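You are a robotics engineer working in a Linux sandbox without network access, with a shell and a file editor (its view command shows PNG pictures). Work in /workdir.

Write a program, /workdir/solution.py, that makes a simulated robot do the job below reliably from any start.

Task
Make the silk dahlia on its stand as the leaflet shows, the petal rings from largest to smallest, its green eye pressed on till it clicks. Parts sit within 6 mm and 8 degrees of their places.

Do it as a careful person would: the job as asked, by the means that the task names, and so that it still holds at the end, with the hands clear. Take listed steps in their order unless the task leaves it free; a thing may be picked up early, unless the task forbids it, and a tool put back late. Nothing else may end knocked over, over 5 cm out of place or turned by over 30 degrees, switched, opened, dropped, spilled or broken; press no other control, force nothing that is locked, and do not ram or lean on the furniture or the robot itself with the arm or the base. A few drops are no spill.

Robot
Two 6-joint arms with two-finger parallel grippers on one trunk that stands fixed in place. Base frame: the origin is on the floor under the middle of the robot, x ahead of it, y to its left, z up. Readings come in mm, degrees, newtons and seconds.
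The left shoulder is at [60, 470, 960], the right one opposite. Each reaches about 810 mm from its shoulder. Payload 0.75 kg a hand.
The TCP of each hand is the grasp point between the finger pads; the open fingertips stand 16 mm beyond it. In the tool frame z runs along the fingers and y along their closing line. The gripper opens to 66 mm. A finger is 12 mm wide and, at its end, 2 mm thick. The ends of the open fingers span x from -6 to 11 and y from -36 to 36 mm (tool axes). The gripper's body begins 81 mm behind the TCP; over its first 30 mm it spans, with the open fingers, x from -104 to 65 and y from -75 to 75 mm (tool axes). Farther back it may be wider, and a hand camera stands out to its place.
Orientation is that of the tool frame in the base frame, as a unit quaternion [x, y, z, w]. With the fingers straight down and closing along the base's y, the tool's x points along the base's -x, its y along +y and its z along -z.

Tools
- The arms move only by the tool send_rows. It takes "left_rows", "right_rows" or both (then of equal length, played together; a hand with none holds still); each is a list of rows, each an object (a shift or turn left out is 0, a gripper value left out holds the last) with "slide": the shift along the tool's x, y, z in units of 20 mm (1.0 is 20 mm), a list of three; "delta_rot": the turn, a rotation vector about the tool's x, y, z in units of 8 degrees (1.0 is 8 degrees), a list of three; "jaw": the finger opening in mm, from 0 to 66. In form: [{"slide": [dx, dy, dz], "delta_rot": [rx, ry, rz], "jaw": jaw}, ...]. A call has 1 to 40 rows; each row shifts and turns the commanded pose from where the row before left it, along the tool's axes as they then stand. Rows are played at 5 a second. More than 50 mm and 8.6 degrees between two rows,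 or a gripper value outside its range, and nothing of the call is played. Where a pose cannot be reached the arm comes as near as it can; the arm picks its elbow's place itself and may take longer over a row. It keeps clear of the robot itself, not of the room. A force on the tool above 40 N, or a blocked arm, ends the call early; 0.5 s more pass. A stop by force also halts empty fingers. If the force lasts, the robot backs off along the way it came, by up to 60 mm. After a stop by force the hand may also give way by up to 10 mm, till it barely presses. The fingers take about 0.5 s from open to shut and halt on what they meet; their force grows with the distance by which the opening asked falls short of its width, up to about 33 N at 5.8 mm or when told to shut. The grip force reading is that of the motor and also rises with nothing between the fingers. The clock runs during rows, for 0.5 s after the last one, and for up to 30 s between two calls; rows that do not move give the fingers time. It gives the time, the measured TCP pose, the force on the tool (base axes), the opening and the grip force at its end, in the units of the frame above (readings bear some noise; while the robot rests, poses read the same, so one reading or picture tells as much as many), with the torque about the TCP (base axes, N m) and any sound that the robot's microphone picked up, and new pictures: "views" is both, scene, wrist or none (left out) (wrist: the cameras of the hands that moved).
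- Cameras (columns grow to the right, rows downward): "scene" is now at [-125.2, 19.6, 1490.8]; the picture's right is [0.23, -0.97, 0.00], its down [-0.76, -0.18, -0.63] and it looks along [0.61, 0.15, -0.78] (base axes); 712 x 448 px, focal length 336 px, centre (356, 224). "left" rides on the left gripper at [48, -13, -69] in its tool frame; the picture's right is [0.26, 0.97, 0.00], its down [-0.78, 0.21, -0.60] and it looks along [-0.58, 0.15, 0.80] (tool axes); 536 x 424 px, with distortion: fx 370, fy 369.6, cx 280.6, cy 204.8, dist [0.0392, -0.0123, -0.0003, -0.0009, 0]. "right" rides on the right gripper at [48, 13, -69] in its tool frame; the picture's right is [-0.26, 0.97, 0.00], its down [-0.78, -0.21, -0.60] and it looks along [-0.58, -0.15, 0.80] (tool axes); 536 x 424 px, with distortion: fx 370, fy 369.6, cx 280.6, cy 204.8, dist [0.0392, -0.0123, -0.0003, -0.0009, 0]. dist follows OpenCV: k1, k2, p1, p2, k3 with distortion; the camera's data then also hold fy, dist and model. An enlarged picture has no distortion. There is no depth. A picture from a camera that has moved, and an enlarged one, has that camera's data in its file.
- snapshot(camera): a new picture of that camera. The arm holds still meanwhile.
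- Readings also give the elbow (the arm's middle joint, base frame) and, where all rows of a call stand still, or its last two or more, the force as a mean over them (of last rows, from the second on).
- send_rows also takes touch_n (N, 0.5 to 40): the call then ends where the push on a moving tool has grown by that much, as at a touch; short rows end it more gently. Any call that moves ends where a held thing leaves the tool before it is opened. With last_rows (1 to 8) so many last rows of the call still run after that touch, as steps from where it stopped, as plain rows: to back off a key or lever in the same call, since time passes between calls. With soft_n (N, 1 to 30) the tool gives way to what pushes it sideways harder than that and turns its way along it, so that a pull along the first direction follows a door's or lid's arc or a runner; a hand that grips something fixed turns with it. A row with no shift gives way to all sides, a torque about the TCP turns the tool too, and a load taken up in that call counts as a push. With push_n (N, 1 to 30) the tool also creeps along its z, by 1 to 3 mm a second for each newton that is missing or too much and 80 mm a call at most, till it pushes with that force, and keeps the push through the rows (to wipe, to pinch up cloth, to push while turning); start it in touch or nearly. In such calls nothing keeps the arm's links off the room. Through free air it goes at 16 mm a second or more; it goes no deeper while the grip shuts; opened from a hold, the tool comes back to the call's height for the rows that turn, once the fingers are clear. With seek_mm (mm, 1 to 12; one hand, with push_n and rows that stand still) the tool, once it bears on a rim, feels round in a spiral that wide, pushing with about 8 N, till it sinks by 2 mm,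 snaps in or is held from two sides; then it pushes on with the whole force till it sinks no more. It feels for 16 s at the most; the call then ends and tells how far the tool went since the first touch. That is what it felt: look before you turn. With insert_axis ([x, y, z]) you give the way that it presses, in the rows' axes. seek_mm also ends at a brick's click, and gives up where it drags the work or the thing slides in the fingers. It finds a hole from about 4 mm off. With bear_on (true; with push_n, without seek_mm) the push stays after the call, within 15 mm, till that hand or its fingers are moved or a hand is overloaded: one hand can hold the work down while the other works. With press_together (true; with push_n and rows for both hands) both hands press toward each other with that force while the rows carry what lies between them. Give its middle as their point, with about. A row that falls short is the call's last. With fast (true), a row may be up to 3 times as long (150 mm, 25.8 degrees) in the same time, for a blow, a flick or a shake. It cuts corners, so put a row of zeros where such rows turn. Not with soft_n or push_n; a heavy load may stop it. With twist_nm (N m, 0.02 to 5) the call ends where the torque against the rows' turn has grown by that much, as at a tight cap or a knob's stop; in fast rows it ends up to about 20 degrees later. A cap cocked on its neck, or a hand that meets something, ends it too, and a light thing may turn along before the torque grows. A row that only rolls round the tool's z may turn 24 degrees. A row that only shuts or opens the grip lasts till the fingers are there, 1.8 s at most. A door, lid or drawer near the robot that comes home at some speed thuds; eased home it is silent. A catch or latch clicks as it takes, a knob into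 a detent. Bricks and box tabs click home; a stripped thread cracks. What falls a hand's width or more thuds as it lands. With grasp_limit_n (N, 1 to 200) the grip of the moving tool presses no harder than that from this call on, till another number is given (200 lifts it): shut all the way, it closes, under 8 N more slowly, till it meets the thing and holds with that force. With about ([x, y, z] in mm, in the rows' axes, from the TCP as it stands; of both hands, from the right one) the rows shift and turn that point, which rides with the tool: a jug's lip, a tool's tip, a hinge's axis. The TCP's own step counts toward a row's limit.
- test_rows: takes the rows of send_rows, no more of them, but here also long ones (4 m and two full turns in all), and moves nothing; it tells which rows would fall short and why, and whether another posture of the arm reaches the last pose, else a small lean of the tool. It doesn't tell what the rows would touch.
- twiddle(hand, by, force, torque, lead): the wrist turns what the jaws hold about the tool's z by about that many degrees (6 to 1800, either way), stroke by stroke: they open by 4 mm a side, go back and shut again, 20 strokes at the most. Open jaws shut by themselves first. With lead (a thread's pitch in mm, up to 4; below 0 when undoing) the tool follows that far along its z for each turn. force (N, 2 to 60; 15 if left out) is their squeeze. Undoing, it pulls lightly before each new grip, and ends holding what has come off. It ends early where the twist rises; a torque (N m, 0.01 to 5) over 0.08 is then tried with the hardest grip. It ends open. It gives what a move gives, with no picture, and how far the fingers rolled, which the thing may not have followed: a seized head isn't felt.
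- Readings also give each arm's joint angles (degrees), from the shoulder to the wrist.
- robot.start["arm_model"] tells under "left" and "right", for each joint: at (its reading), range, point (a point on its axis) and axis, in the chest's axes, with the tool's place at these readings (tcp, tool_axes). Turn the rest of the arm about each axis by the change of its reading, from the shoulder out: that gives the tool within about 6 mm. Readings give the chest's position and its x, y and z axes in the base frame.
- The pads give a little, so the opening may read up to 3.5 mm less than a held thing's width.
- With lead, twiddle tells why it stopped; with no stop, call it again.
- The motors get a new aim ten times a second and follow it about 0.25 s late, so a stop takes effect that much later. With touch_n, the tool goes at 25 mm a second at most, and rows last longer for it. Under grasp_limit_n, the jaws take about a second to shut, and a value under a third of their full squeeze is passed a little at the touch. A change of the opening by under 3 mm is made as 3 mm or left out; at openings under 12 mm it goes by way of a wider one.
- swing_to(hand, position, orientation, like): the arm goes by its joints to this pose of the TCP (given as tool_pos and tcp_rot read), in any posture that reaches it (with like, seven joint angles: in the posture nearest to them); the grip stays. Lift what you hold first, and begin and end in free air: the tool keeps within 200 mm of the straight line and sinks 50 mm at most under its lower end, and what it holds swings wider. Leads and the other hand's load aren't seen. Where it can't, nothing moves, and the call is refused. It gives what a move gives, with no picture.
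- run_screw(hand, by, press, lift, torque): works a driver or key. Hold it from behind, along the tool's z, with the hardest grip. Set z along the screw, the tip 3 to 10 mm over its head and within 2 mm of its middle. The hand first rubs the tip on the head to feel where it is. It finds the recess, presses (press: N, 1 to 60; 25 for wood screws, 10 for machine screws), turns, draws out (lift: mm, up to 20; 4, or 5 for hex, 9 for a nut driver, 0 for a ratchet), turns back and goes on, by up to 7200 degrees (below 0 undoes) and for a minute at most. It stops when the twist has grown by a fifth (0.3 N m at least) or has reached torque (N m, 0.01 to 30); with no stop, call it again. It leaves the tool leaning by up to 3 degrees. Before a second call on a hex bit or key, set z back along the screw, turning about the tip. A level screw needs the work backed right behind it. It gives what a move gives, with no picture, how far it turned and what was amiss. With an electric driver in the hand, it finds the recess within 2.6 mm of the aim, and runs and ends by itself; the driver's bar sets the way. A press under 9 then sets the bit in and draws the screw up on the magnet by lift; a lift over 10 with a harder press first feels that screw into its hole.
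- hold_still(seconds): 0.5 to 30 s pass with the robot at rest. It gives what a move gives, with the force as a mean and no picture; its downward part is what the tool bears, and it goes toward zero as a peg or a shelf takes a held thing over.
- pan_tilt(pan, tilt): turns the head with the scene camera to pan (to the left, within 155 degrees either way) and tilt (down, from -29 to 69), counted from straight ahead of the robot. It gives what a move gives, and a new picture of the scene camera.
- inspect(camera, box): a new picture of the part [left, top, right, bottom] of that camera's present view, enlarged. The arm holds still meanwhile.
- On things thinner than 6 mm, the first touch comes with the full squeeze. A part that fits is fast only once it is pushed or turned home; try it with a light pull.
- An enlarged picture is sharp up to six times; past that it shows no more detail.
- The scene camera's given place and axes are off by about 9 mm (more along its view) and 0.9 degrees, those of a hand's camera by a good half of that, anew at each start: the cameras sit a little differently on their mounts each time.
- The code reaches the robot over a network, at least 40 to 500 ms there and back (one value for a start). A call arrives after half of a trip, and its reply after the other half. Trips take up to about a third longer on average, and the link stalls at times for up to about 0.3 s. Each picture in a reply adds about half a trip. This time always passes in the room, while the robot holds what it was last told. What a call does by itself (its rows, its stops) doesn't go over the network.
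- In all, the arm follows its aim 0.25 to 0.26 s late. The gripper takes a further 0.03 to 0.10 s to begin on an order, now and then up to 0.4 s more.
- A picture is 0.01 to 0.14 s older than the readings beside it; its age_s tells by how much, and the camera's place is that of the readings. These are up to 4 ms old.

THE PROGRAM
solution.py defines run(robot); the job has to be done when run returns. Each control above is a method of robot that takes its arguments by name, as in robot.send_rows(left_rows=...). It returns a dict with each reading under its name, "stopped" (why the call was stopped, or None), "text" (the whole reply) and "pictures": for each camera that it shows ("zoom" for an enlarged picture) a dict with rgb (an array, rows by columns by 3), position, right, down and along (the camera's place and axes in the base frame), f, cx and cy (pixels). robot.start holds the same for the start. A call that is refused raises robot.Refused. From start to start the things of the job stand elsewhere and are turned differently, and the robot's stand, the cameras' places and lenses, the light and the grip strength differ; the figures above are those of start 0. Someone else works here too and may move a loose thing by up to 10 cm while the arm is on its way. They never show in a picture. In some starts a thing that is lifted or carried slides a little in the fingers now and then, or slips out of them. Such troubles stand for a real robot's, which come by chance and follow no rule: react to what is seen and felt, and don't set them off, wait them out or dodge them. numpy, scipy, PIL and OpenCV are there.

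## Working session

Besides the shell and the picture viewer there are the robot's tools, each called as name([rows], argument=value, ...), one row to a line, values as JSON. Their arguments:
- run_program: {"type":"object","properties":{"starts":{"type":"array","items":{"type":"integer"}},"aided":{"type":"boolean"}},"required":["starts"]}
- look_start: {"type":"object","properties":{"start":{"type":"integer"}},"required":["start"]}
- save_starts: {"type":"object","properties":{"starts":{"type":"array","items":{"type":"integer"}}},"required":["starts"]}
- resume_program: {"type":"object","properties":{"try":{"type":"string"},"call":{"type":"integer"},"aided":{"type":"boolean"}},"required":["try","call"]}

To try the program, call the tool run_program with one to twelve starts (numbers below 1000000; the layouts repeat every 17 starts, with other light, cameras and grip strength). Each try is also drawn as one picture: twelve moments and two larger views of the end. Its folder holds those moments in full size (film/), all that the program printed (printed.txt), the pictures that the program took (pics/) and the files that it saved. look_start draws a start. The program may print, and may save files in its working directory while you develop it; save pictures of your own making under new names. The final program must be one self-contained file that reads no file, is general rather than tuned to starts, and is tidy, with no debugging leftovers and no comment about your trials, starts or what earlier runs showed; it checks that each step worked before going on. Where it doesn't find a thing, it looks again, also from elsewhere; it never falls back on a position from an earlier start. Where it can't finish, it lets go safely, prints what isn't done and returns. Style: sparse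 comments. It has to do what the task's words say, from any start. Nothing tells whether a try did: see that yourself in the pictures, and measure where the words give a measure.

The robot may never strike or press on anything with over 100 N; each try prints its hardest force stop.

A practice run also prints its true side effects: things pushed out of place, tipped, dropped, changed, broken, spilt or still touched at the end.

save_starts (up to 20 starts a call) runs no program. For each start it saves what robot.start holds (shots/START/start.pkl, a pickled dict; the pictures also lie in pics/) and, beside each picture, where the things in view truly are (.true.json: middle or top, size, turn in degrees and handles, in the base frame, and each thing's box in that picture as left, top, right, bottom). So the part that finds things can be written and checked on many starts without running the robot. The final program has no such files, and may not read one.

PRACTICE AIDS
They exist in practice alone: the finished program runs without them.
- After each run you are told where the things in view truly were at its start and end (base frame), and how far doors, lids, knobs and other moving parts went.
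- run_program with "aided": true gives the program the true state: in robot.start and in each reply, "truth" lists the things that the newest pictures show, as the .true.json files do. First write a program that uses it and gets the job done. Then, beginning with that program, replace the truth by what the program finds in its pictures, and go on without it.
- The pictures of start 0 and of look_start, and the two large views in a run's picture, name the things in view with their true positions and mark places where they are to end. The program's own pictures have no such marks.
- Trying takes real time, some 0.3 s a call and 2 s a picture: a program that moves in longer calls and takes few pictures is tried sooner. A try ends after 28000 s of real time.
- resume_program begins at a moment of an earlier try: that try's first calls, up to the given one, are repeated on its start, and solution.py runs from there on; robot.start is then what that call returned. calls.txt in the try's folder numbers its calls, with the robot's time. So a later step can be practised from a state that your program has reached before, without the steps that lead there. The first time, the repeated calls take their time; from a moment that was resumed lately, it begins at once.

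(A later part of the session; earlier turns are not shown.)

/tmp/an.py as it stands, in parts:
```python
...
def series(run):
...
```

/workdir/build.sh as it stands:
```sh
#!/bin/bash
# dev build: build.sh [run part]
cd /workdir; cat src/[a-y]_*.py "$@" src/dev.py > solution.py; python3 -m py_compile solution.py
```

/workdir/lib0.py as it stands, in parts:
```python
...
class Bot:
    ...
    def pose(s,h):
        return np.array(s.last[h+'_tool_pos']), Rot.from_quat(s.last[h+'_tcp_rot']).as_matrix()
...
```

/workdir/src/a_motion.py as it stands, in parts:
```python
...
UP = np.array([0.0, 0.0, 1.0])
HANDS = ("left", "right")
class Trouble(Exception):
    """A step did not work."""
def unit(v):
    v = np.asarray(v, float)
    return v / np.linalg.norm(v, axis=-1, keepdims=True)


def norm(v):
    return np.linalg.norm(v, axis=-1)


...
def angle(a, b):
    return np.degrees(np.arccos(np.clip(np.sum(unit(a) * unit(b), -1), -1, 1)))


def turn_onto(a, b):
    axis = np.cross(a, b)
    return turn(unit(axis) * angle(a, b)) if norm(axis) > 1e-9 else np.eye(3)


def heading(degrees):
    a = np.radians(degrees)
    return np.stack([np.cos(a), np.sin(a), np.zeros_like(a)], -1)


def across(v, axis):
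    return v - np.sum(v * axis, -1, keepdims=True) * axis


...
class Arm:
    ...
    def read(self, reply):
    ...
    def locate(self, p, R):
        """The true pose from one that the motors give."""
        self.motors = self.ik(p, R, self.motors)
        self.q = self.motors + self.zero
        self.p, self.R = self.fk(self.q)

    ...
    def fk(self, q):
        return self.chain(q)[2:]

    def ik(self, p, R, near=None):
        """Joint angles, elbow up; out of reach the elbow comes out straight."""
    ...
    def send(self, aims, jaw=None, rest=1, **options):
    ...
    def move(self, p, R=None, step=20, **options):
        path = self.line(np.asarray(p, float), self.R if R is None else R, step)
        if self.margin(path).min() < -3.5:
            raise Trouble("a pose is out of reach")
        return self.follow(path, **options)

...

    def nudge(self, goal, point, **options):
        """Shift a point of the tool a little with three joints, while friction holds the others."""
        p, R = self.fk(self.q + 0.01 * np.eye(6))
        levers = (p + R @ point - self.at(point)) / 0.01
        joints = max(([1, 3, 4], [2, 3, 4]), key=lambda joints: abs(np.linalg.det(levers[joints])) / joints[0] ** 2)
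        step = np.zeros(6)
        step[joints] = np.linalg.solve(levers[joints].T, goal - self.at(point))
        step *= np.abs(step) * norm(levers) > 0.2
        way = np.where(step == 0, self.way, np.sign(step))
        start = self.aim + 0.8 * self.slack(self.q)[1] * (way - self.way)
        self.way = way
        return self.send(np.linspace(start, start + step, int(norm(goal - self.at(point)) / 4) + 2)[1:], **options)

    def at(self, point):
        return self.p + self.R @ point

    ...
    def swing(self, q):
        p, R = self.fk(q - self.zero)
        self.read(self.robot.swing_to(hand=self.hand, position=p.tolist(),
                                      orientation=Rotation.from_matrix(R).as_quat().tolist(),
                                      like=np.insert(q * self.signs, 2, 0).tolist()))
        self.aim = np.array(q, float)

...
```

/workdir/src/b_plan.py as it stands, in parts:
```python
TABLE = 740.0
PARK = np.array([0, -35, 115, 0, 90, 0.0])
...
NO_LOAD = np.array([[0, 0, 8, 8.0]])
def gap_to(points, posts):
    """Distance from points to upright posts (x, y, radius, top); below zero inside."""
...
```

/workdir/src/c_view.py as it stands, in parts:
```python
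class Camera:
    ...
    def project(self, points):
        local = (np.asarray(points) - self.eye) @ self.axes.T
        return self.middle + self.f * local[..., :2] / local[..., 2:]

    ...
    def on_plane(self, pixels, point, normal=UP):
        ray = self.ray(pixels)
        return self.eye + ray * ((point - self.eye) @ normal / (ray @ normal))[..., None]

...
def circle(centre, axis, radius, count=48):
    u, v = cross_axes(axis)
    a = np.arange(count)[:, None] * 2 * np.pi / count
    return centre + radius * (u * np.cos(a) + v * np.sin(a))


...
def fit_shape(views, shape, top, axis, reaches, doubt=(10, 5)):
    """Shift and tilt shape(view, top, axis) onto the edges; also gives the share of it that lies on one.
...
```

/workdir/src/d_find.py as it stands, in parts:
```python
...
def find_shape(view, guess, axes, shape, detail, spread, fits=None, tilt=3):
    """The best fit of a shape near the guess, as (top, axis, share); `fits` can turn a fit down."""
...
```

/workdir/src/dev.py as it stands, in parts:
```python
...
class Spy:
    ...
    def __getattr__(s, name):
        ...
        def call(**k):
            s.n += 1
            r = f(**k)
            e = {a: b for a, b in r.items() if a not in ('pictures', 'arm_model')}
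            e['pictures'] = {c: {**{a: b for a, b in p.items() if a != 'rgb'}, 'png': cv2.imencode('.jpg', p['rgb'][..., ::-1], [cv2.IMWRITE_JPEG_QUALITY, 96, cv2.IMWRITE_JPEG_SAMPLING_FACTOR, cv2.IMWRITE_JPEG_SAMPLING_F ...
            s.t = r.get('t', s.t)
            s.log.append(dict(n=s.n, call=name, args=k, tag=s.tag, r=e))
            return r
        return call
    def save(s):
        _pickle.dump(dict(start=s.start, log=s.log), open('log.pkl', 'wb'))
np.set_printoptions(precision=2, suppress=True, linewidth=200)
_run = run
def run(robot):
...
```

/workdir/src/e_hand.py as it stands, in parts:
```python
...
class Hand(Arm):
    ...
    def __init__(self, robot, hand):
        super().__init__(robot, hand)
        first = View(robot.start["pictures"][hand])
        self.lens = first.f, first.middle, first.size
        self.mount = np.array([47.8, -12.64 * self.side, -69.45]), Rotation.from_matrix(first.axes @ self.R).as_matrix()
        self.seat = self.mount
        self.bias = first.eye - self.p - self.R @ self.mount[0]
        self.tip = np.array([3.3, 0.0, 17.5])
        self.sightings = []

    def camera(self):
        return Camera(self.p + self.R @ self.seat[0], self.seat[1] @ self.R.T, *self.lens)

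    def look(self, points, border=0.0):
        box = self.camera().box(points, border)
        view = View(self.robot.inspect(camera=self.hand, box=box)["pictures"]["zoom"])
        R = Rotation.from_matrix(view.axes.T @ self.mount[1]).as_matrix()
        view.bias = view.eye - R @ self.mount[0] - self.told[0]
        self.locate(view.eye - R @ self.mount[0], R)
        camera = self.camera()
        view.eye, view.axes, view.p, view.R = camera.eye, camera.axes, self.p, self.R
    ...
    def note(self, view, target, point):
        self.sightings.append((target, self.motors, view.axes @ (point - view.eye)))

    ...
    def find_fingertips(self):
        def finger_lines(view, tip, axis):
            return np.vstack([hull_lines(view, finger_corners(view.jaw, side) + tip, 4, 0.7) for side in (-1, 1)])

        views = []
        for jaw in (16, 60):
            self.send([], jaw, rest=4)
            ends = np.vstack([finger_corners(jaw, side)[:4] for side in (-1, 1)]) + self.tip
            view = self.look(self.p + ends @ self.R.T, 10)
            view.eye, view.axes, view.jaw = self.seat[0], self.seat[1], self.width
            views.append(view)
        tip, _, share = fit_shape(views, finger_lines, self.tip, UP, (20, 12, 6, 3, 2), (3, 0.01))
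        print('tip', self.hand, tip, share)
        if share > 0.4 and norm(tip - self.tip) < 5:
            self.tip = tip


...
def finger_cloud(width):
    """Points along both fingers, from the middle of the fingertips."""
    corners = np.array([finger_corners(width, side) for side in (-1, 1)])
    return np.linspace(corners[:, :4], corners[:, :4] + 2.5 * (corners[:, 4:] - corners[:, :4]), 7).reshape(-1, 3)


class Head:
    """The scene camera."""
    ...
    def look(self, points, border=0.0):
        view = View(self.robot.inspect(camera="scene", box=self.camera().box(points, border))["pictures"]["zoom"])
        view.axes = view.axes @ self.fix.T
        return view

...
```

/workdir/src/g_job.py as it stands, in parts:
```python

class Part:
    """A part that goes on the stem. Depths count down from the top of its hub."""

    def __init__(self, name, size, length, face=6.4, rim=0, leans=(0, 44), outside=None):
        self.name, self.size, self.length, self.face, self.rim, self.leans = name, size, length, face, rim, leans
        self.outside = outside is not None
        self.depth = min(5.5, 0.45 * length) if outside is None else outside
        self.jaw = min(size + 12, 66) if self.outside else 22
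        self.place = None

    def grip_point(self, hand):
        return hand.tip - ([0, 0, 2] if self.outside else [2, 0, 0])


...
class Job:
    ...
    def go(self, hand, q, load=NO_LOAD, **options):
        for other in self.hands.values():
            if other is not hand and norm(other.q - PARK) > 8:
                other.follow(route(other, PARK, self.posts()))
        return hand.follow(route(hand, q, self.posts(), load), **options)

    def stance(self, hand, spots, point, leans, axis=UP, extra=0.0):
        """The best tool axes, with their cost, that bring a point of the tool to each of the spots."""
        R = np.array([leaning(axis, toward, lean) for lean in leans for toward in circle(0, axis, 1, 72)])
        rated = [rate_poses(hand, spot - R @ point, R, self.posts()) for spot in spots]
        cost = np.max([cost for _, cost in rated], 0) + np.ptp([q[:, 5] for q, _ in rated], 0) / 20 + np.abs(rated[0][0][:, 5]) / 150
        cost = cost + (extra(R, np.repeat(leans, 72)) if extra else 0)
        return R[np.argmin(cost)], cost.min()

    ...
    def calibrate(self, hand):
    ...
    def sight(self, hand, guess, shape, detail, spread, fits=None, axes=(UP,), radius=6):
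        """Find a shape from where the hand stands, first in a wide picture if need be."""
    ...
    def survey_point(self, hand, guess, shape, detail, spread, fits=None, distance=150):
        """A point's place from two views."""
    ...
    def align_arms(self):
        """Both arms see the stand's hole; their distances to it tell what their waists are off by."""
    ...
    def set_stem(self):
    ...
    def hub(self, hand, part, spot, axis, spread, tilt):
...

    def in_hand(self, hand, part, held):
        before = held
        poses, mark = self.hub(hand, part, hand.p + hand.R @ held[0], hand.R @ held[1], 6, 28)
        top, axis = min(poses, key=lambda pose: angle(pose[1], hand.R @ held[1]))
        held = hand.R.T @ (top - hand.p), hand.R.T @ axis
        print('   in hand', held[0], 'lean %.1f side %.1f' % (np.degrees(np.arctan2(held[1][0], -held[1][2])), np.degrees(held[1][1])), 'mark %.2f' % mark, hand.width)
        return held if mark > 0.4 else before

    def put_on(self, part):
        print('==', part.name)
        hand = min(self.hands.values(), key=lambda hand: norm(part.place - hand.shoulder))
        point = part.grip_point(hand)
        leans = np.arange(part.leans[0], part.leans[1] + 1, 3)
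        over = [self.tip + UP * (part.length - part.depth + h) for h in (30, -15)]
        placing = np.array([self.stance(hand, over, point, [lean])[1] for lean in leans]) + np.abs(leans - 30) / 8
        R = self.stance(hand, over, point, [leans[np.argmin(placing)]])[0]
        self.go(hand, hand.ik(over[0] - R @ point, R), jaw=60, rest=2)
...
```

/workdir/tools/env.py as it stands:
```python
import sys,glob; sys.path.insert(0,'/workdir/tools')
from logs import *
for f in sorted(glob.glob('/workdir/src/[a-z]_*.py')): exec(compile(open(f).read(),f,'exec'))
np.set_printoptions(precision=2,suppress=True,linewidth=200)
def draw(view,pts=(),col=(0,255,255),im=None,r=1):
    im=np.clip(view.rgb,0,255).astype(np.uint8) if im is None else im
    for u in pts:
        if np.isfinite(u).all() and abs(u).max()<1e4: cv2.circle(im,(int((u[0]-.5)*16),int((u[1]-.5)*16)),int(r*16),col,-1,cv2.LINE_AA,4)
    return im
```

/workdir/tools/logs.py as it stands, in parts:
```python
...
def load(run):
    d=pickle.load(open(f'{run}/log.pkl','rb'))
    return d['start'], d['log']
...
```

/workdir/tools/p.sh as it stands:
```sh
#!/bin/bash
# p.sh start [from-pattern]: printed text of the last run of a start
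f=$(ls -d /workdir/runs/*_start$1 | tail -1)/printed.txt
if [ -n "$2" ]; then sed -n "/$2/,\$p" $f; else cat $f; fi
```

run_program(starts=[11], aided=true)

```text
start 11: the program ran to its end; ended at 120 s after 95 calls; force stops 0; side effects: none; picture: runs/029_start11/film.png
truly, at the start (base frame, mm): flower stand middle [474.0, 111.0, 760.0], turned 25.0 degrees; dahlia stem middle [555.0, -268.0, 837.0], turned -87.0 degrees; dahlia leaf collar middle [510.0, -153.0, 757.0], turned -87.0 degrees; dahlia leaf collar middle [592.0, -116.0, 757.0], turned -81.0 degrees; dahlia calyx middle [449.0, -154.0, 754.0], turned -98.0 degrees; petal ring middle [602.0, 438.0, 754.0], turned 14.0 degrees; petal ring middle [392.0, 307.0, 758.0], turned 163.0 degrees; petal ring middle [443.0, 448.0, 760.0], turned 51.0 degrees; petal ring middle [538.0, 287.0, 761.0], turned 74.0 degrees; petal ring middle [316.0, -93.0, 762.0], turned 150.0 degrees; petal ring middle [364.0, -217.0, 760.0], turned 142.0 degrees; stamen crown middle [507.0, -266.0, 755.0], turned -44.0 degrees; flower eye middle [592.0, -307.0, 755.0], turned -112.0 degrees; dahlia trimmings board middle [464.0, -195.0, 757.0], turned -87.0 degrees; dahlia parts board middle [464.0, 335.0, 747.0], turned -96.0 degrees
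truly, at the end (base frame, mm): flower stand middle [474.0, 111.0, 760.0], turned 25.0 degrees; dahlia leaf collar middle [510.0, -153.0, 757.0], turned -87.0 degrees; dahlia leaf collar middle [592.0, -116.0, 757.0], turned -81.0 degrees; dahlia calyx middle [449.0, -154.0, 754.0], turned -98.0 degrees; petal ring middle [602.0, 438.0, 754.0], turned 14.0 degrees; petal ring middle [392.0, 307.0, 758.0], turned 163.0 degrees; petal ring middle [443.0, 448.0, 760.0], turned 51.0 degrees; petal ring middle [538.0, 287.0, 761.0], turned 74.0 degrees; petal ring middle [316.0, -93.0, 762.0], turned 150.0 degrees; petal ring middle [364.0, -217.0, 760.0], turned 142.0 degrees; stamen crown middle [507.0, -266.0, 755.0], turned -44.0 degrees; dahlia trimmings board middle [464.0, -195.0, 757.0], turned -87.0 degrees; dahlia parts board middle [464.0, 335.0, 747.0], turned -96.0 degrees
left plain step mean [ 0.08 -0.01 -1.74] sd [0.34 0.2  0.97] dq mean [ 0.    0.04  0.26  0.01 -0.26  0.16] sd [0.02 0.08 0.27 0.05 0.19 0.1 ] pos sd [0.53 0.17]
[[  0.    -0.12  -0.13   0.29   0.2   -0.02   0.08  -0.32   0.39   0.9    0.86   1.29   1.1    0.98   1.09   0.67   1.31]
 [  0.     0.03   0.04  -0.19  -0.2    0.13   0.03   0.33   0.01  -0.1   -0.18  -0.39  -0.3   -0.07  -0.19   0.14  -0.08]
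 [  0.    -1.21  -1.51  -2.5   -5.3   -8.61  -8.81 -12.11 -13.2  -15.3  -17.29 -18.1  -21.   -23.31 -24.5  -26.61 -27.92]]
left tiny step mean [-0.11  0.02 -1.62] sd [0.45 0.26 1.17] dq mean [-0.   -0.05  0.4   0.   -0.33  0.2 ] sd [0.02 0.09 0.28 0.05 0.15 0.14] pos sd [0.69 0.3 ]
left small step mean [-0.05 -0.02 -1.56] sd [0.39 0.26 1.01] dq mean [-0.   -0.07  0.42  0.01 -0.36  0.24] sd [0.02 0.13 0.35 0.05 0.27 0.2 ] pos sd [0.49 0.2 ]
left plain1 step mean [-0.07  0.02 -0.83] sd [0.26 0.16 0.62] dq mean [-0.   -0.04  0.23  0.   -0.18  0.11] sd [0.02 0.07 0.21 0.04 0.12 0.08] pos sd [0.28 0.13]
left follow step mean [ 0.08  0.04 -1.63] sd [0.83 0.49 2.21] dq mean [ 0.    0.01  0.29  0.02 -0.28  0.15] sd [0.03 0.35 0.44 0.12 0.31 0.37] pos sd [0.72 0.39]
[[  0.     0.45   0.08  -0.04  -0.52  -0.08  -0.58  -0.48   1.35   0.31   0.4   -0.29  -0.09  -0.67   1.5    1.52   1.3 ]
 [  0.     0.35   0.51   0.67   0.8    0.54   1.04   0.84  -0.56   0.07   0.51   0.92   0.51   1.     0.55   0.52   0.71]
 [  0.     1.66  -4.15  -5.43  -4.44  -8.84  -9.54 -13.44 -14.73 -17.03 -17.36 -20.82 -23.31 -22.71 -27.19 -26.67 -26.06]]
Traceback (most recent call last):
  File "solution.py", line 1124, in run
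    _run(SPY)
    ~~~~^^^^^
  File "solution.py", line 1080, in run
    hand.move(top - UP * 20 - R @ point, R, 5, rest=2)
    ~~~~~~~~~^^^^^^^^^^^^^^^^^^^^^^^^^^^^^^^^^^^^^^^^^
  File "solution.py", line 210, in move
    raise Trouble("a pose is out of reach")
<run_path>.Trouble: a pose is out of reach

END calls 95 cpu 1
```

```bash
cd /workdir && python3 - <<'EOF'
import re
s=open('src/a_motion.py').read()
a=s.index('    def nudge(self'); b=s.index('    def at(self')
s=s[:a]+'''    def creep(self, goal, point, gain=0.8, lead=0.2, **options):
        """A short step of a point of the tool: down with the arm, sideways with the wrist, whose friction is least."""
        miss = goal - self.at(point)
        p, R = self.fk(self.q + 0.01 * np.eye(6)[3:5])
        levers = (p + R @ point - self.at(point)) / 0.01
        step = gain * np.linalg.solve(levers[:, :2].T, miss[:2])
        p, R = self.fk(self.aim)
        aim = self.ik(p + UP * min(miss[2] - step @ levers[:, 2], 0), R, self.aim)
        aim[3:5] += step
        way = np.where(np.abs(aim - self.aim) > 0.06, np.sign(aim - self.aim), self.way)
        aim[3:5] += lead * (way - self.way)[3:5] / 2
        self.way = way
        return self.send(np.linspace(self.aim, aim, int(norm(miss) / 4) + 2)[1:], **options)

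'''+s[b:]
open('src/a_motion.py','w').write(s)
EOF
cat > /tmp/exp7.py <<'EOF'


def run(robot):
    job = Job(robot)
    for a in job.hands.values(): a.swing(PARK)
    job.head = Head(robot); T = robot.log[-1]['r']['truth']
    def get(k): return [np.array(t['centre']) for t in T if k in t['name']]
    job.stand = get('stand')[0] + UP * 20; job.stem = get('stem')[0] + UP * 89
    rng = np.random.default_rng(1)
    H = (14, 9, 6, 4, 3, 2, 0.5, -1, -3, -6)
    for gain, lead in ((0.8, 0), (0.8, 0.25), (0.5, 0.25), (1.0, 0.0)):
        E = []
        for name in HANDS:
            hand = job.hands[name]
            point = hand.tip
            for k in range(4):
                tip = job.stand + UP * 144 + np.r_[rng.uniform(-25, 25, 2), 0]
                tip[:2] += unit(hand.shoulder - tip)[:2] * max(0, norm((hand.shoulder - tip)[:2]) - 660)
                R, cost = job.stance(hand, [tip + UP * 30, tip - UP * 15], point, [30 + 4 * k])
                job.go(hand, hand.ik(tip + UP * 80 - R @ point + rng.uniform(-1, 1, 3) * [30, 30, 0] + unit(hand.shoulder - tip) * 60, R))
                hand.move(tip + UP * 40 - R @ point, R)
                hand.move(tip + UP * 22 - R @ point, R, 6)
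                e = [hand.at(point) - tip - UP * 22]
                for h in H:
                    hand.creep(tip + UP * h, point, gain, lead)
                    e.append(hand.at(point) - tip - UP * h)
                E.append(e)
        E = np.array(E); lat = norm(E[..., :2])
        print('gain', gain, 'lead', lead); print(' lat rms', np.sqrt((lat ** 2).mean(0))); print(' lat max', lat.max(0)); print(' z mean ', E[..., 2].mean(0)); print(' z sd   ', E[..., 2].std(0))
    job.go(hand, PARK)
EOF
./build.sh /tmp/exp7.py
```

```text
(no output)
```

run_program(starts=[11], aided=true)

```text
start 11: the program ran to its end; ended at 735 s after 442 calls; force stops 0; side effects: none; picture: runs/030_start11/film.png
truly, at the start (base frame, mm): flower stand middle [474.0, 111.0, 760.0], turned 25.0 degrees; dahlia stem middle [555.0, -268.0, 837.0], turned -87.0 degrees; dahlia leaf collar middle [510.0, -153.0, 757.0], turned -87.0 degrees; dahlia leaf collar middle [592.0, -116.0, 757.0], turned -81.0 degrees; dahlia calyx middle [449.0, -154.0, 754.0], turned -98.0 degrees; petal ring middle [602.0, 438.0, 754.0], turned 14.0 degrees; petal ring middle [392.0, 307.0, 758.0], turned 163.0 degrees; petal ring middle [443.0, 448.0, 760.0], turned 51.0 degrees; petal ring middle [538.0, 287.0, 761.0], turned 74.0 degrees; petal ring middle [316.0, -93.0, 762.0], turned 150.0 degrees; petal ring middle [364.0, -217.0, 760.0], turned 142.0 degrees; stamen crown middle [507.0, -266.0, 755.0], turned -44.0 degrees; flower eye middle [592.0, -307.0, 755.0], turned -112.0 degrees; dahlia trimmings board middle [464.0, -195.0, 757.0], turned -87.0 degrees; dahlia parts board middle [464.0, 335.0, 747.0], turned -96.0 degrees
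truly, at the end (base frame, mm): flower stand middle [474.0, 111.0, 760.0], turned 25.0 degrees; dahlia stem middle [555.0, -268.0, 837.0], turned -87.0 degrees; dahlia leaf collar middle [510.0, -153.0, 757.0], turned -87.0 degrees; dahlia leaf collar middle [592.0, -116.0, 757.0], turned -81.0 degrees; dahlia calyx middle [449.0, -154.0, 754.0], turned -98.0 degrees; petal ring middle [602.0, 438.0, 754.0], turned 14.0 degrees; petal ring middle [392.0, 307.0, 758.0], turned 163.0 degrees; petal ring middle [443.0, 448.0, 760.0], turned 51.0 degrees; petal ring middle [538.0, 287.0, 761.0], turned 74.0 degrees; petal ring middle [316.0, -93.0, 762.0], turned 150.0 degrees; petal ring middle [364.0, -217.0, 760.0], turned 142.0 degrees; stamen crown middle [507.0, -266.0, 755.0], turned -44.0 degrees; dahlia parts board middle [464.0, 335.0, 747.0], turned -96.0 degrees
gain 0.8 lead 0
 lat rms [1.22 1.04 0.65 0.92 0.84 0.85 1.   0.9  0.68 0.72 0.76]
 lat max [1.86 1.74 1.07 1.58 1.54 1.45 1.56 1.31 1.03 1.26 1.39]
 z mean  [-1.24  0.23  1.02 -0.39 -0.42 -0.17  0.2   0.14  0.27 -0.03  0.46]
 z sd    [2.04 1.43 1.3  1.6  1.44 1.49 1.61 1.59 1.45 0.92 1.14]
gain 0.8 lead 0.25
 lat rms [1.4  0.8  0.77 0.72 0.64 0.46 0.42 0.72 0.85 0.8  0.64]
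 lat max [2.41 1.11 1.28 1.02 1.08 0.64 0.6  1.53 1.8  1.41 1.13]
 z mean  [-1.44 -0.34 -0.02  0.07 -0.3  -0.53 -0.2  -0.37  0.12  0.63  0.6 ]
 z sd    [1.46 2.24 1.26 1.03 1.26 0.97 0.92 1.28 1.15 1.15 1.58]
gain 0.5 lead 0.25
 lat rms [1.41 0.91 0.94 0.8  0.59 0.61 0.76 0.68 0.7  0.63 0.69]
 lat max [2.43 1.35 1.56 1.49 1.05 0.96 1.16 0.98 1.15 1.21 1.22]
 z mean  [-1.84  1.08  0.77 -0.93 -0.35 -0.72 -0.97 -0.47 -0.06  0.75  0.62]
 z sd    [1.72 2.2  1.72 1.53 1.31 1.34 1.43 1.58 1.61 1.52 1.33]
gain 1.0 lead 0.0
 lat rms [1.72 1.   0.66 0.56 0.63 0.58 0.7  0.84 0.85 1.11 1.06]
 lat max [3.04 1.39 0.89 0.86 1.01 0.82 1.02 1.3  1.74 1.85 1.93]
 z mean  [-1.03  0.36 -0.41  0.57  0.08 -0.48 -0.38 -0.54 -0.75  0.78  0.79]
 z sd    [1.36 1.01 1.65 1.82 1.33 1.45 1.48 1.01 1.06 2.17 1.91]
END calls 442 cpu 3
```

```bash
cd /workdir && cat > /tmp/f.py <<'EOF'
exec(open('/tmp/an.py').read().split("if __name__")[0])
for h,(A,rec) in series('runs/030_start11').items():
    F=[]
    for i,r in enumerate(rec):
        if len(r['aims'])>8 and i+13<=len(rec):
            seq=rec[i:i+14]
    z=np.array([r['p'][2] for r in rec]); f=np.array([r['f'] for r in rec])
    starts=[i for i in range(len(rec)-12) if z[i]>z[i+1]+20 and z[i+1]>z[i+2]+10 and (i==0 or z[i]>z[i-1])]
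    for i in starts[:9]: print(h, f[i+1:i+13,2].round(0), f[i+12,:2].round(0))
EOF
python3 /tmp/f.py; tools/p.sh 9 | head -0; sed -n '/== first/,$p' runs/024_start9/printed.txt | grep -v "tip \[" | cut -c1-150 | sed -n '1,14p;66,140p'
```

```text
left [-1.  0.  1.  2.  2.  0. -2.  1.  2.  1.  0.  0.] [-0.  1.]
left [-1.  0.  0. -0. -0.  0.  0. -0.  0.  0. -0.  0.] [ 5. -2.]
left [-1.  2.  2.  1.  2.  1.  0. -0.  1.  1.  2.  2.] [ 1. -1.]
left [-2.  1.  2.  2.  1.  1. -0.  1.  0.  1.  1.  1.] [1. 0.]
left [-2. -2.  1.  0.  1.  1.  1.  0. -1.  0.  0.  0.] [ 5. -7.]
left [-0.  1. -0.  2.  1.  2.  1.  2.  1.  0.  2.  1.] [-1.  1.]
left [-2.  2.  2.  2.  2.  1.  2.  1.  0.  1. -0.  1.] [0. 0.]
left [-2.  2.  2.  2.  1.  1.  2.  2. -0. -0.  0. -0.] [-5.  2.]
left [-1. -2.  2.  2.  1.  0.  1.  0.  1.  0. -1. -1.] [ 4. -2.]
right [-2.  2. -1.  1.  1.  0. -1.  0.  2. -1.  0.  1.] [8. 9.]
right [-2.  1.  0.  1.  1.  1.  1.  1.  2. -0.  1.  2.] [2. 4.]
right [-1.  2.  2.  2.  1.  2.  2. -0.  0.  2.  2.  2.] [1. 1.]
right [-2.  2.  2.  3.  2.  2.  1.  2.  2.  2.  2.  1.] [-1. -2.]
right [-1.  2.  2.  2. -0. -1.  1.  1.  0.  2.  1.  2.] [1. 3.]
right [-0.  2.  3.  2.  2.  1.  1.  2.  2.  2.  2.  2.] [1. 1.]
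right [ 0.  2. -0.  3.  2.  2.  1.  2.  2.  1.  2.  3.] [1. 2.]
right [-1. -1.  1.  2.  2.  2.  1.  0.  0.  2.  2.  1.] [1. 1.]
right [-1.  2.  1.  3.  2.  1.  2.  2.  2.  1.  2.  2.] [1. 1.]
== first leaf collar
   crossing [453.83 -13.52 920.53] miss 0.01 angle 28 [-0.01  0.01 -0.12]
   located [ 516.62 -205.73  763.68] tilt 0.2 agree 0.3
   last look [ 0.79 -0.68 -0.78] 1.0
   at [ 0.78 -0.02  0.77] [-3.2 -0.7  1.5]
   in hand [ 3.89  0.35 12.59] lean 29.8 side -0.2 mark 0.79 11.7
   in hand [ 3.89  0.4  12.45] lean 28.1 side 1.5 mark 0.80 11.7
   hover [-1.11  0.36  2.32] [1.1 1.3 1. ]
   down 4 [-1.68  0.33 -7.55] [1.7 1.6 2.6] None
   in hand [ 3.86  0.36 12.34] lean 25.7 side -0.6 mark 0.82 11.5
   down 21 [ -0.57   0.87 -20.12] [0.5 0.6 1.8] None
   in hand [ 3.84  0.35 12.41] lean 25.9 side 0.0 mark 0.71 11.5
   down 45 [ -0.82   0.25 -44.54] [-0.1  1.4  2.3] None
   released 
   down 4 [ 1.71 -0.92 -5.65] [ 0.7 -2.4  1.3] None
   in hand [-0.98  2.49 22.86] lean 42.5 side 8.3 mark 0.17 0.0
   down 12 [  1.52  -0.35 -10.41] [ 5.7 -9.8  0.4] None
   in hand [-0.51  2.26 22.4 ] lean 45.5 side 5.3 mark 0.17 0.0
   down 45 [  8.68  -6.15 -11.35] [ 1.2 -1.7 20.4] None
   released 
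   truth [('tal ring', [459.0, -9.0, 857.0])]
== 96 mm ring
   located [365.26 430.2  755.98] tilt 0.2 agree 0.5
   last look [-0.38  0.52 -0.31] 1.0
   at [-1.02  0.81 -0.82] [-1.2  0.3  1.9]
   in hand [ 2.45  0.55 12.93] lean 29.3 side -0.9 mark 0.75 13.1
   in hand [ 2.41  0.54 12.87] lean 30.0 side -1.1 mark 0.73 13.1
   hover [-0.57 -0.02  2.88] [ 1.9 -2.1 -1.1]
   down 4 [-0.3  -0.12 -5.23] [ 0.3 -1.3  0.8] None
   in hand [ 2.37  0.55 12.96] lean 30.4 side -1.1 mark 0.74 13.1
   down 12 [ -0.43   0.22 -13.26] [ 0.1 -0.8  1.6] None
   in hand [ 2.32  0.58 13.05] lean 30.1 side -4.0 mark 0.58 13.1
   down 44.5 [ -0.34  -0.15 -45.54] [ 0.5 -0.7  1.8] None
   released 
   truth [('tal ring', [460.0, -9.0, 872.0])]
== 82 mm ring
   located [579.49 256.4  754.05] tilt 1.2 agree 0.7
   last look [ 0.11  0.09 -0.14] 1.0
   at [-0.2  -0.6   0.22] [-3.4  1.8  1.5]
   in hand [ 3.18  0.59 15.93] lean 30.4 side 0.9 mark 0.85 12.2
   in hand [ 3.16  0.58 15.85] lean 29.5 side -0.1 mark 0.74 12.2
   hover [ 0.48 -0.77  4.05] [ 7.5 -6.9  0. ]
   down 4 [ 0.2   0.02 -4.29] [ 8.  -8.3  0.2] None
   in hand [ 3.07  0.61 16.05] lean 30.7 side 0.2 mark 0.71 12.2
   down 12 [  0.06  -0.24 -11.69] [0.2 0.5 1.4] None
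   in hand [ 3.05  0.61 16.1 ] lean 30.9 side 0.4 mark 0.65 12.2
   down 35.5 [  0.15  -0.46 -35.9 ] [ 0.6 -0.4  2.6] None
   released 
   truth [('tal ring', [460.0, -10.0, 882.0])]
== 62 mm ring
   located [ 333.63 -149.32  755.8 ] tilt 0.8 agree 0.5
   last look [-0.78  0.23 -0.16] 1.0
   at [ 1.06  0.53 -0.03] [ 3.   5.1 -2.6]
   in hand [-2.55  0.23 24.1 ] lean 29.3 side 0.2 mark 1.00 61.2
   in hand [-2.6   0.23 23.98] lean 29.4 side -0.2 mark 1.00 61.2
   hover [ 0.32 -0.43  3.14] [-7.2 -5.9 -1.7]
   down 4 [ 0.56 -0.16 -3.24] [6.6 4.8 0.5] None
   in hand [-2.64  0.23 24.07] lean 28.9 side -0.1 mark 0.98 61.2
   down 12 [ -1.4   -0.96 -18.39] [ 0.1 -0.5 -0.4] None
   in hand [-0.92  0.86 20.58] lean 13.5 side 1.5 mark 0.52 61.2
   down 26.5 [ -0.25   0.17 -25.9 ] [0.6 0.5 1.7] None
   released 
   truth [('tal ring', [461.0, -10.0, 891.0])]
== 48 mm ring
   located [ 604.02 -355.61  753.21] tilt 0.6 agree 0.2
   last look [-0.82  0.11 -0.31] 1.0
   at [0.55 0.06 0.06] [-3.8 -1.3  1.9]
   in hand [-2.44 -0.05 20.82] lean 29.4 side 1.6 mark 1.00 45.2
   in hand [-2.37 -0.02 20.69] lean 29.1 side 2.7 mark 1.00 45.2
   hover [-0.14 -0.09  2.46] [ 0.3  0.5 -1.7]
   down 4 [-0.1   0.53 -5.04] [-0.6  0.   0.7] None
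   in hand [-2.45 -0.05 20.87] lean 29.2 side 2.5 mark 1.00 45.2
   down 12 [ 0.41 -0.13 -9.64] [ 7.  10.   1.2] None
   in hand [-2.46 -0.04 20.88] lean 28.3 side 2.2 mark 1.00 45.2
   down 17.5 [  0.06   0.05 -20.11] [0.8 1.6 1.8] None
   released 
   truth [('tal ring', [461.0, -11.0, 898.0])]
== stamen crown
   located [ 390.4  -348.34  754.9 ] tilt 0.4 agree 0.3
   last look [-0.69 -0.19 -0.59] 0.5833333333333334
   at [ 0.48  0.06 -0.06] [ 0.4 -0.1  0.9]
   in hand [ 2.05  0.25 17.64] lean 31.3 side -0.2 mark 0.69 27.7
   in hand [ 2.05  0.28 17.5 ] lean 31.3 side 0.6 mark 0.67 27.7
   hover [-0.51  0.08  1.21] [-1.6 -3.7 -0.1]
   down 4 [-0.21  0.24 -4.74] [1.1 1.4 1.2] None
   in hand [ 1.99  0.26 17.64] lean 31.9 side 0.0 mark 0.63 27.7
   down 9 [ -0.12   0.72 -10.23] [0.5 0.  0.3] None
   in hand [9.21 2.99 2.14] lean 9.4 side -14.4 mark 0.25 27.7
   released 
```

```bash
cd /workdir
python3 - <<'EOF'
s=open('src/a_motion.py').read()
a=s.index('    def creep(self'); b=s.index('    def at(self')
s=s[:a]+'''    def creep(self, goal, point, way=-UP, **options):
        """A short step of a point of the tool: onward with the arm, sideways with the wrist, whose friction is least."""
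        miss = goal - self.at(point)
        p, R = self.fk(self.q + 0.01 * np.eye(6)[3:5])
        step = np.linalg.solve(np.vstack([(p + R @ point - self.at(point)) / 0.01, way]).T, miss)
        p, R = self.fk(self.aim)
        aim = self.ik(p + way * max(step[2], 0), R, self.aim)
        aim[3:5] += 0.8 * step[:2]
        turning = np.where(np.abs(aim - self.aim) > 0.06, np.sign(aim - self.aim), self.way)
        aim[3:5] += 0.125 * (turning - self.way)[3:5]
        self.way = turning
        return self.send(np.linspace(self.aim, aim, int(norm(miss) / 4) + 2)[1:], **options)

    def lower(self, goal, point, heights, way=-UP, force=6.5):
        """Creep through these heights over the goal; False if something blocks the way."""
        for height in heights:
            if self.creep(goal - way * height, point, way) or self.force[2] > force:
                return False
        return True

    def aside(self, goal, point, way=-UP):
        return norm(across(goal - self.at(point), way))

'''+s[b:]
open('src/a_motion.py','w').write(s)

s=open('src/g_job.py').read()
a=s.index('    def put_on(self')
s=s[:a]+'''    def find_tip(self, hand, part, leans):
        """Measure the stem's tip from the posture in which the part is to go on."""
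        point = part.grip_point(hand)
        over = [self.tip + UP * (part.length - part.depth + h) for h in (30, -15)]
        costs = np.array([self.stance(hand, over, point, [lean])[1] for lean in leans]) + np.abs(leans - 30) / 8
        if hand.tip_height is None:
            self.tip = self.survey_point(hand, self.tip, tip_lines, 0.14, 9, is_green, 130)
            hand.tip_height = self.tip[2]
        R = self.stance(hand, over, point, [leans[np.argmin(costs)]])[0]
        self.go(hand, hand.ik(over[0] - R @ point, R), jaw=60, rest=2)
        view, tip, _ = self.sight(hand, self.tip, tip_lines, 0.14, 9, is_green)
        self.tip = view.on_plane(view.project(tip), UP * hand.tip_height)
        return costs

    def pick(self, hand, part, leans, costs):
        top, axis = self.locate(hand, part)
        point, grip = part.grip_point(hand), top - axis * part.depth

        def extra(R, lean):
            fingers = grip + np.einsum("nij,kj->nki", R, finger_cloud(part.jaw) + hand.tip - point)
            gap = np.minimum(gap_to(fingers, [(*self.block[:2], 22, self.block[2])]), fingers[..., 2] - TABLE + 6).min(1)
            return np.repeat(costs, 72) + (np.maximum(12 - gap, 0) / 3) ** 2

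        R, cost = self.stance(hand, [grip, grip + axis * 40], point, leans, axis, extra)
        if np.isinf(cost):
            raise Trouble(f"the {part.name} can't be reached")
        clear = part.rim + part.depth + 6 if part.outside else part.depth + 5
        self.go(hand, hand.ik(grip + axis * (clear + 35) - R @ point, R), jaw=part.jaw)
        hand.move(grip + axis * (clear + 10) - R @ point, R, 8, rest=2)
        poses, mark = self.hub(hand, part, top, axis, 6, 14)
        if mark < 0.4:
            raise Trouble(f"the {part.name} has moved")
        grip = poses[0][0] - axis * part.depth
        hand.lower(grip, point, [clear + 4, clear + 1], -axis)
        for _ in range(4):
            if hand.aside(grip, point, -axis) > 0.9:
                hand.lower(grip, point, [clear], -axis)
        free = hand.lower(grip, point, np.linspace(clear, 0, int(clear / 3.5) + 2)[1:], -axis)
        for _ in range(3):
            if free and ((hand.at(point) - grip) @ axis > 0.7 or hand.aside(grip, point, -axis) > 1.2):
                free = hand.lower(grip, point, [0], -axis)
        note('at', hand.R.T @ (hand.at(point) - grip), 'up %.1f' % ((hand.at(point) - grip) @ axis), hand.force, free, 'tilt %.0f' % angle(axis, UP), 'lean %.0f' % angle(-R[:, 2], axis), 'cost %.1f' % cost)
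        if (hand.at(point) - grip) @ axis > 3:
            hand.move(hand.p + axis * clear)
            raise Trouble(f"the fingers don't get at the {part.name}")
        hand.grip(0, grasp_limit_n=10 if part.outside else 15)
        hand.load, hand.held = part, (hand.R.T @ (grip + axis * part.depth - hand.p), hand.R.T @ axis)
        self.in_hand(hand)
        if hand.move(hand.p + unit(axis + UP) * 25, step=8):
            raise Trouble(f"the {part.name} doesn't lift")
        self.in_hand(hand)

    def in_hand(self, hand):
        """Measure how the part sits in the fingers."""
        part, (top, axis) = hand.load, hand.held
        if hand.width < 0.6 * part.width:
            raise Trouble(f"the {part.name} is not in the fingers")
        poses, mark = self.hub(hand, part, hand.at(top), hand.R @ axis, 6, 28)
        if mark < 0.4:
            poses, mark = self.hub(hand, part, hand.at(top), hand.R @ axis, 16, 56)
        found = min(poses, key=lambda pose: angle(pose[1], hand.R @ axis))
        held = hand.R.T @ (found[0] - hand.p), hand.R.T @ found[1]
        note('in hand', held[0], 'lean %.1f side %.1f' % (np.degrees(np.arctan2(held[1][0], -held[1][2])), np.degrees(held[1][1])), 'mark %.2f' % mark, hand.width)
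        if mark < 0.4:
            raise Trouble(f"the {part.name} sits badly in the fingers")
        hand.held = held
        return held[0] - held[1] * part.length, held[1]

    def thread(self, hand, part):
        """Carry the held part to the stem and get its bore over the tip."""
        point = part.grip_point(hand)
        over = [self.tip + UP * (part.length - part.depth + h) for h in (30, -15)]
        for _ in range(5):
            top, axis = hand.held
            end = top - axis * part.length
            R, cost = self.stance(hand, over, point, [np.degrees(np.arctan2(axis[0], -axis[2]))])
            if np.isinf(cost):
                raise Trouble(f"the {part.name} can't be brought over the stem as it is held")
            R = turn_onto(R @ axis, UP) @ R
            if self.go(hand, hand.ik(self.tip + UP * 40 - R @ end, R), hand.load_balls(), rest=2):
                raise Trouble(f"the {part.name} was lost on the way")
            end, now = self.in_hand(hand)
            if angle(now, axis) > 8:
                continue
            R = turn_onto(R @ now, UP) @ R
            hand.move(self.tip + UP * 20 - R @ end, R, 6)
            hand.lower(self.tip, end, [13, 8, 5])
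            end, now = self.in_hand(hand)
            for height in (4, 3.5, 3, 3, 3, 3):
                if hand.aside(self.tip, end) > 0.6:
                    hand.lower(self.tip, end, [height])
            note('hover', hand.at(end) - self.tip, hand.force, 'tilt %.1f' % angle(hand.R @ now, UP))
            if hand.lower(self.tip, end, [1.5, -0.5, -2.5, -4.5, -5.5]):
                note('on', hand.at(end) - self.tip, hand.force)
                return end
            note('MISS', hand.at(end) - self.tip, hand.force)
            hand.look(hand.at(hand.held[0]), 12)
            hand.move(hand.p + UP * 25, step=8)
            self.in_hand(hand)
        raise Trouble(f"the {part.name} doesn't go on the stem")

    def put_on(self, part):
        hand = min(self.hands.values(), key=lambda hand: norm(part.place - hand.shoulder))
        leans = np.arange(part.leans[0], part.leans[1] + 1, 3)
        self.pick(hand, part, leans, self.find_tip(hand, part, leans))
        end = self.thread(hand, part)
        if part.name != "eye":
            deep = min(45, KNOB - self.stack - 8)
            free = hand.lower(self.tip, end, np.linspace(-6, -deep, int(deep / 7) + 1)[1:])
            view = hand.look(self.tip, 9)
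            tip, _, share = find_shape(view, self.tip, [UP], tip_lines, 0.14, 6, is_green)
            note('down', hand.at(end) - self.tip, hand.force, free, 'tip', tip - self.tip, 'share %.2f' % share)
        hand.grip(part.jaw)
        hand.load = None
        hand.move(hand.p + UP * (self.tip[2] + 25 - hand.at(end)[2]), step=12, rest=2)
        hand.grip(60)
        self.stack += part.length
        hand.look(self.tip - UP * (KNOB - self.stack), 20)
        return hand
'''
a=s.index('    def in_hand(self, hand, part, held)'); b=s.index('    def find_tip(')
s=s[:a]+s[b:]
s=s.replace('''        self.depth = min(5.5, 0.45 * length) if outside is None else outside
''','''        self.depth = (4.6 if length < 10 else 6) if outside is None else outside
        self.width = size if self.outside else 13
''').replace("[2, 0, 0])","[3.6, 0, 0])").replace('119.5','KNOB').replace('\n\nclass Part:','\n\nKNOB = 122.0\n\n\nclass Part:',1)
open('src/g_job.py','w').write(s)
s=open('src/e_hand.py').read()
s=s.replace('''        self.sightings = []
''','''        self.sightings = []
        self.load = self.held = self.tip_height = None

    def load_balls(self):
        if self.load is None:
            return NO_LOAD
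        top, axis = self.held
        if self.load.name == "stem":
            return np.array([[*(top - axis * depth), 7] for depth in range(0, 179, 22)])
        end = top - axis * self.load.length
        return np.c_[np.vstack([circle(end, axis, self.load.size / 2 * k, 12) for k in (0.05, 0.5, 1)]), np.full(36, 3)]
''').replace('for jaw in (16, 60):','for jaw in (60, 16):').replace('''        tip, _, share = fit_shape(views''','''        self.grip(60)
        tip, _, share = fit_shape(views''')
open('src/e_hand.py','w').write(s)
s=open('src/dev.py').read()
s=s.replace('_run = run','''def note(*a): print('  [%d]' % SPY.n, *a)
_run = run''')
s=s.replace("            s.t = r.get('t', s.t)\n","            s.t = r.get('t', s.t)\n            for w in ('click', 'thud', 'sound', 'heard'):\n                if w in r['text']: print('  [%d] SOUND' % s.n, r['text'][max(0, r['text'].find(w) - 60):][:160].replace('\\n', ' | '), {k: v for k, v in r.items() if 'sound' in k or 'heard' in k}); break\n            if r.get('stopped'): print('  [%d] STOP' % s.n, r['stopped'])\n")
open('src/dev.py','w').write(s)
EOF
cat > /tmp/exp8.py <<'EOF'


def run(robot):
    job = Job(robot)
    for a in job.hands.values(): a.swing(PARK)
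    job.head = Head(robot); T = robot.log[-1]['r']['truth']
    def get(k, size=None): return [np.array(t['centre']) for t in T if k in t['name'] and (size is None or t['size'][0] == size)]
    job.stand = get('stand')[0] + UP * 20; job.stem = get('stem')[0] + UP * 89
    P = get('collar') + get('calyx') + [get('ring', s)[0] for s in (124, 110, 96, 82, 62, 48)] + get('crown') + get('eye')
    for part, p in zip(job.parts, P): part.place = np.r_[p[:2], 748 + part.length]
    for t in T:
        if 'leaflet' in t['name']:
            for k in range(-3, 4): job.walls.append((*(np.array(t['centre']) + heading(t['yaw']) * 60 * k)[:2], 75, 1005))
    for a in job.hands.values(): job.calibrate(a)
    job.align_arms()
    job.set_stem()
    for part in job.parts:
        print('==', part.name)
        hand = job.put_on(part)
    robot.tag = 'press'
    def tr(): return [t['centre'] for t in robot.log[-1]['r']['truth'] if 'eye' in t['name'] or 'crown' in t['name'] or 'stem' in t['name']]
    view, top, axis = job.sight(hand, job.tip + UP * 8, eye_lines, 0.8, 9, None, [UP], 10)
    note('eye', top - job.tip, tr())
    top = view.on_plane(view.project(top), job.tip + UP * 6)
    point = hand.tip - [3.5, 0, 0]
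    R, cost = job.stance(hand, [top + UP * 20, top - UP * 10], point, np.arange(10, 45, 3), extra=lambda R, lean: lean / 5)
    job.go(hand, hand.ik(top + UP * 35 - R @ point, R))
    hand.grip(0)
    hand.move(top + UP * 18 - R @ point, R, 6)
    for h in (12, 8, 6, 4, 2, 0, -1, -2, -3, -4, -5, -6, -7, -8, -9, -10, -11):
        stop = hand.creep(np.r_[top[:2], max(top[2] + h, hand.at(point)[2] - (6 if h > 2 else 2))], point)
        text = hand.reply['text']
        hand.look(top, 15)
        note('press', h, hand.at(point) - job.tip, hand.force, stop, tr())
        if 'click' in text or hand.force[2] > 32 or stop: print(text, list(hand.reply)); break
    hand.move(hand.p + UP * 30); hand.grip(60); hand.look(top, 30)
    job.go(hand, PARK)
    job.head.look(job.tip - UP * 70, 90)
EOF
./build.sh /tmp/exp8.py
```

```text
(no output)
```

run_program(starts=[9], aided=true)

```text
start 9: the program ran to its end; ended at 965 s after 648 calls; force stops 0; side effects: dahlia button is still touched; picture: runs/031_start9/film.png
truly, at the start (base frame, mm): flower stand middle [457.0, -10.0, 760.0], turned 129.0 degrees; dahlia stem middle [558.0, -321.0, 837.0], turned -91.0 degrees; dahlia leaf collar middle [521.0, -202.0, 757.0], turned -91.0 degrees; dahlia leaf collar middle [588.0, -203.0, 757.0], turned -91.0 degrees; dahlia calyx middle [453.0, -161.0, 754.0], turned -91.0 degrees; petal ring middle [547.0, 394.0, 754.0], turned -87.0 degrees; petal ring middle [397.0, 243.0, 758.0], turned -65.0 degrees; petal ring middle [367.0, 434.0, 760.0], turned -52.0 degrees; petal ring middle [580.0, 260.0, 761.0], turned 171.0 degrees; petal ring middle [336.0, -147.0, 762.0], turned 101.0 degrees; petal ring middle [608.0, -351.0, 760.0], turned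 -51.0 degrees; stamen crown middle [394.0, -346.0, 755.0], turned -153.0 degrees; flower eye middle [361.0, -231.0, 755.0], turned 22.0 degrees; dahlia trimmings board middle [472.0, -241.0, 757.0], turned -91.0 degrees; dahlia parts board middle [468.0, 334.0, 747.0], turned -87.0 degrees
truly, at the end (base frame, mm): flower stand middle [457.0, -10.0, 760.0], turned 129.0 degrees; dahlia stem middle [458.0, -8.0, 835.0], turned -31.0 degrees; dahlia leaf collar middle [457.0, -9.0, 811.0], turned -97.0 degrees; dahlia leaf collar middle [457.0, -8.0, 829.0], turned 12.0 degrees; dahlia calyx middle [458.0, -8.0, 844.0], turned -133.0 degrees; petal ring middle [457.0, -8.0, 856.0], turned 33.0 degrees; petal ring middle [458.0, -8.0, 869.0], turned 151.0 degrees; petal ring middle [458.0, -7.0, 881.0], turned 135.0 degrees; petal ring middle [458.0, -7.0, 891.0], turned -99.0 degrees; petal ring middle [458.0, -7.0, 900.0], turned 163.0 degrees; petal ring middle [458.0, -7.0, 907.0], turned 106.0 degrees; stamen crown middle [458.0, -7.0, 911.0], turned -8.0 degrees; flower eye middle [457.0, -6.0, 969.0], turned 161.0 degrees; dahlia trimmings board middle [471.0, -242.0, 757.0], turned -91.0 degrees; dahlia leaflet middle [780.0, 40.0, 873.0], turned -80.0 degrees; dahlia parts board middle [466.0, 335.0, 747.0], turned -87.0 degrees
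 0.98 61.2
  [524] hover [0.3  0.34 1.85] [5.1 7.3 0.4] tilt 0.4
  [529] on [ 0.15 -0.41 -3.52] [3.7 3.5 0.7]
  [534] down [  0.02  -0.   -27.  ] [1.8 2.4 2.3] True tip [ 0.06  0.34 -0.58] share 0.97
== 48 mm ring
   located [ 603.49 -356.91  754.05] tilt 0.5 agree 0.7
  [556] at [-0.99  0.12  1.4 ] up -1.7 [-0.6 -0.3  1.1] True tilt 1 lean 30 cost 2.2
  [558] in hand [-1.21  0.28 20.05] lean 30.0 side 0.0 mark 1.00 45.2
  [560] in hand [-1.14  0.31 19.9 ] lean 30.0 side 0.2 mark 1.00 45.2
  [563] in hand [-1.21  0.31 19.91] lean 29.6 side 0.5 mark 1.00 45.2
  [568] in hand [-1.2   0.31 19.89] lean 30.1 side -0.0 mark 1.00 45.2
  [568] hover [-0.44 -0.34  5.28] [ 6.8  5.1 -0.2] tilt 0.6
  [573] on [-0.62  0.12 -4.35] [5.1 3.3 0.9]
  [576] down [  0.26  -0.15 -17.91] [7.3 5.3 0. ] True tip [ 0.25 -0.18 -0.02] share 0.90
== stamen crown
   located [ 389.35 -348.91  755.55] tilt 0.5 agree 0.2
  [598] at [-0.29  0.01  2.13] up -2.0 [-3.1 -0.6  0.5] True tilt 0 lean 30 cost 2.4
  [600] in hand [ 3.14  0.21 16.76] lean 29.5 side -0.5 mark 0.90 27.7
  [602] in hand [ 3.19  0.23 16.64] lean 29.5 side 0.2 mark 0.85 27.7
  [604] in hand [ 3.15  0.25 16.59] lean 29.4 side 0.2 mark 0.65 27.7
  [609] in hand [ 3.11  0.22 16.66] lean 29.2 side -0.6 mark 0.67 27.7
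  [612] hover [-0.05  0.02  3.34] [ 1.8  2.9 -0.7] tilt 0.4
  [617] on [ 0.16  0.71 -4.37] [3.5 7.  1.2]
  [619] down [ 0.97 -0.75 -9.94] [ 2.1  4.2 -0.4] True tip [ 0.57 -0.71 -0.04] share 0.92
== eye
   located [ 356.8  -234.89  760.19] tilt 1.5 agree 7.6
  [642] at [ 0.35 -0.12  1.35] up -1.2 [1.  0.5 0.5] True tilt 3 lean 18 cost 5.3
  [644] in hand [3.88 0.25 7.06] lean 17.4 side 1.7 mark 1.00 15.1
   sight eye_lines [ 358.95 -230.97  787.41] tilt 2.5 share 0.61 depth 87
  [646] in hand [ 3.75 -0.01  7.29] lean 17.8 side -0.3 mark 1.00 15.1
   sight eye_lines [457.76  -9.5  975.33] tilt 3.5 share 0.56 depth 87
  [648] in hand [3.58 0.31 7.3 ] lean 17.1 side 2.9 mark 1.00 15.1
Traceback (most recent call last):
  File "solution.py", line 1193, in run
    _run(SPY)
    ~~~~^^^^^
  File "solution.py", line 1143, in run
    hand = job.put_on(part)
  File "solution.py", line 1111, in put_on
    end = self.thread(hand, part)
  File "solution.py", line 1091, in thread
    hand.move(self.tip + UP * 20 - R @ end, R, 6)
    ~~~~~~~~~^^^^^^^^^^^^^^^^^^^^^^^^^^^^^^^^^^^^
  File "solution.py", line 210, in move
    raise Trouble("a pose is out of reach")
<run_path>.Trouble: a pose is out of reach

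END calls 648 cpu 35
```

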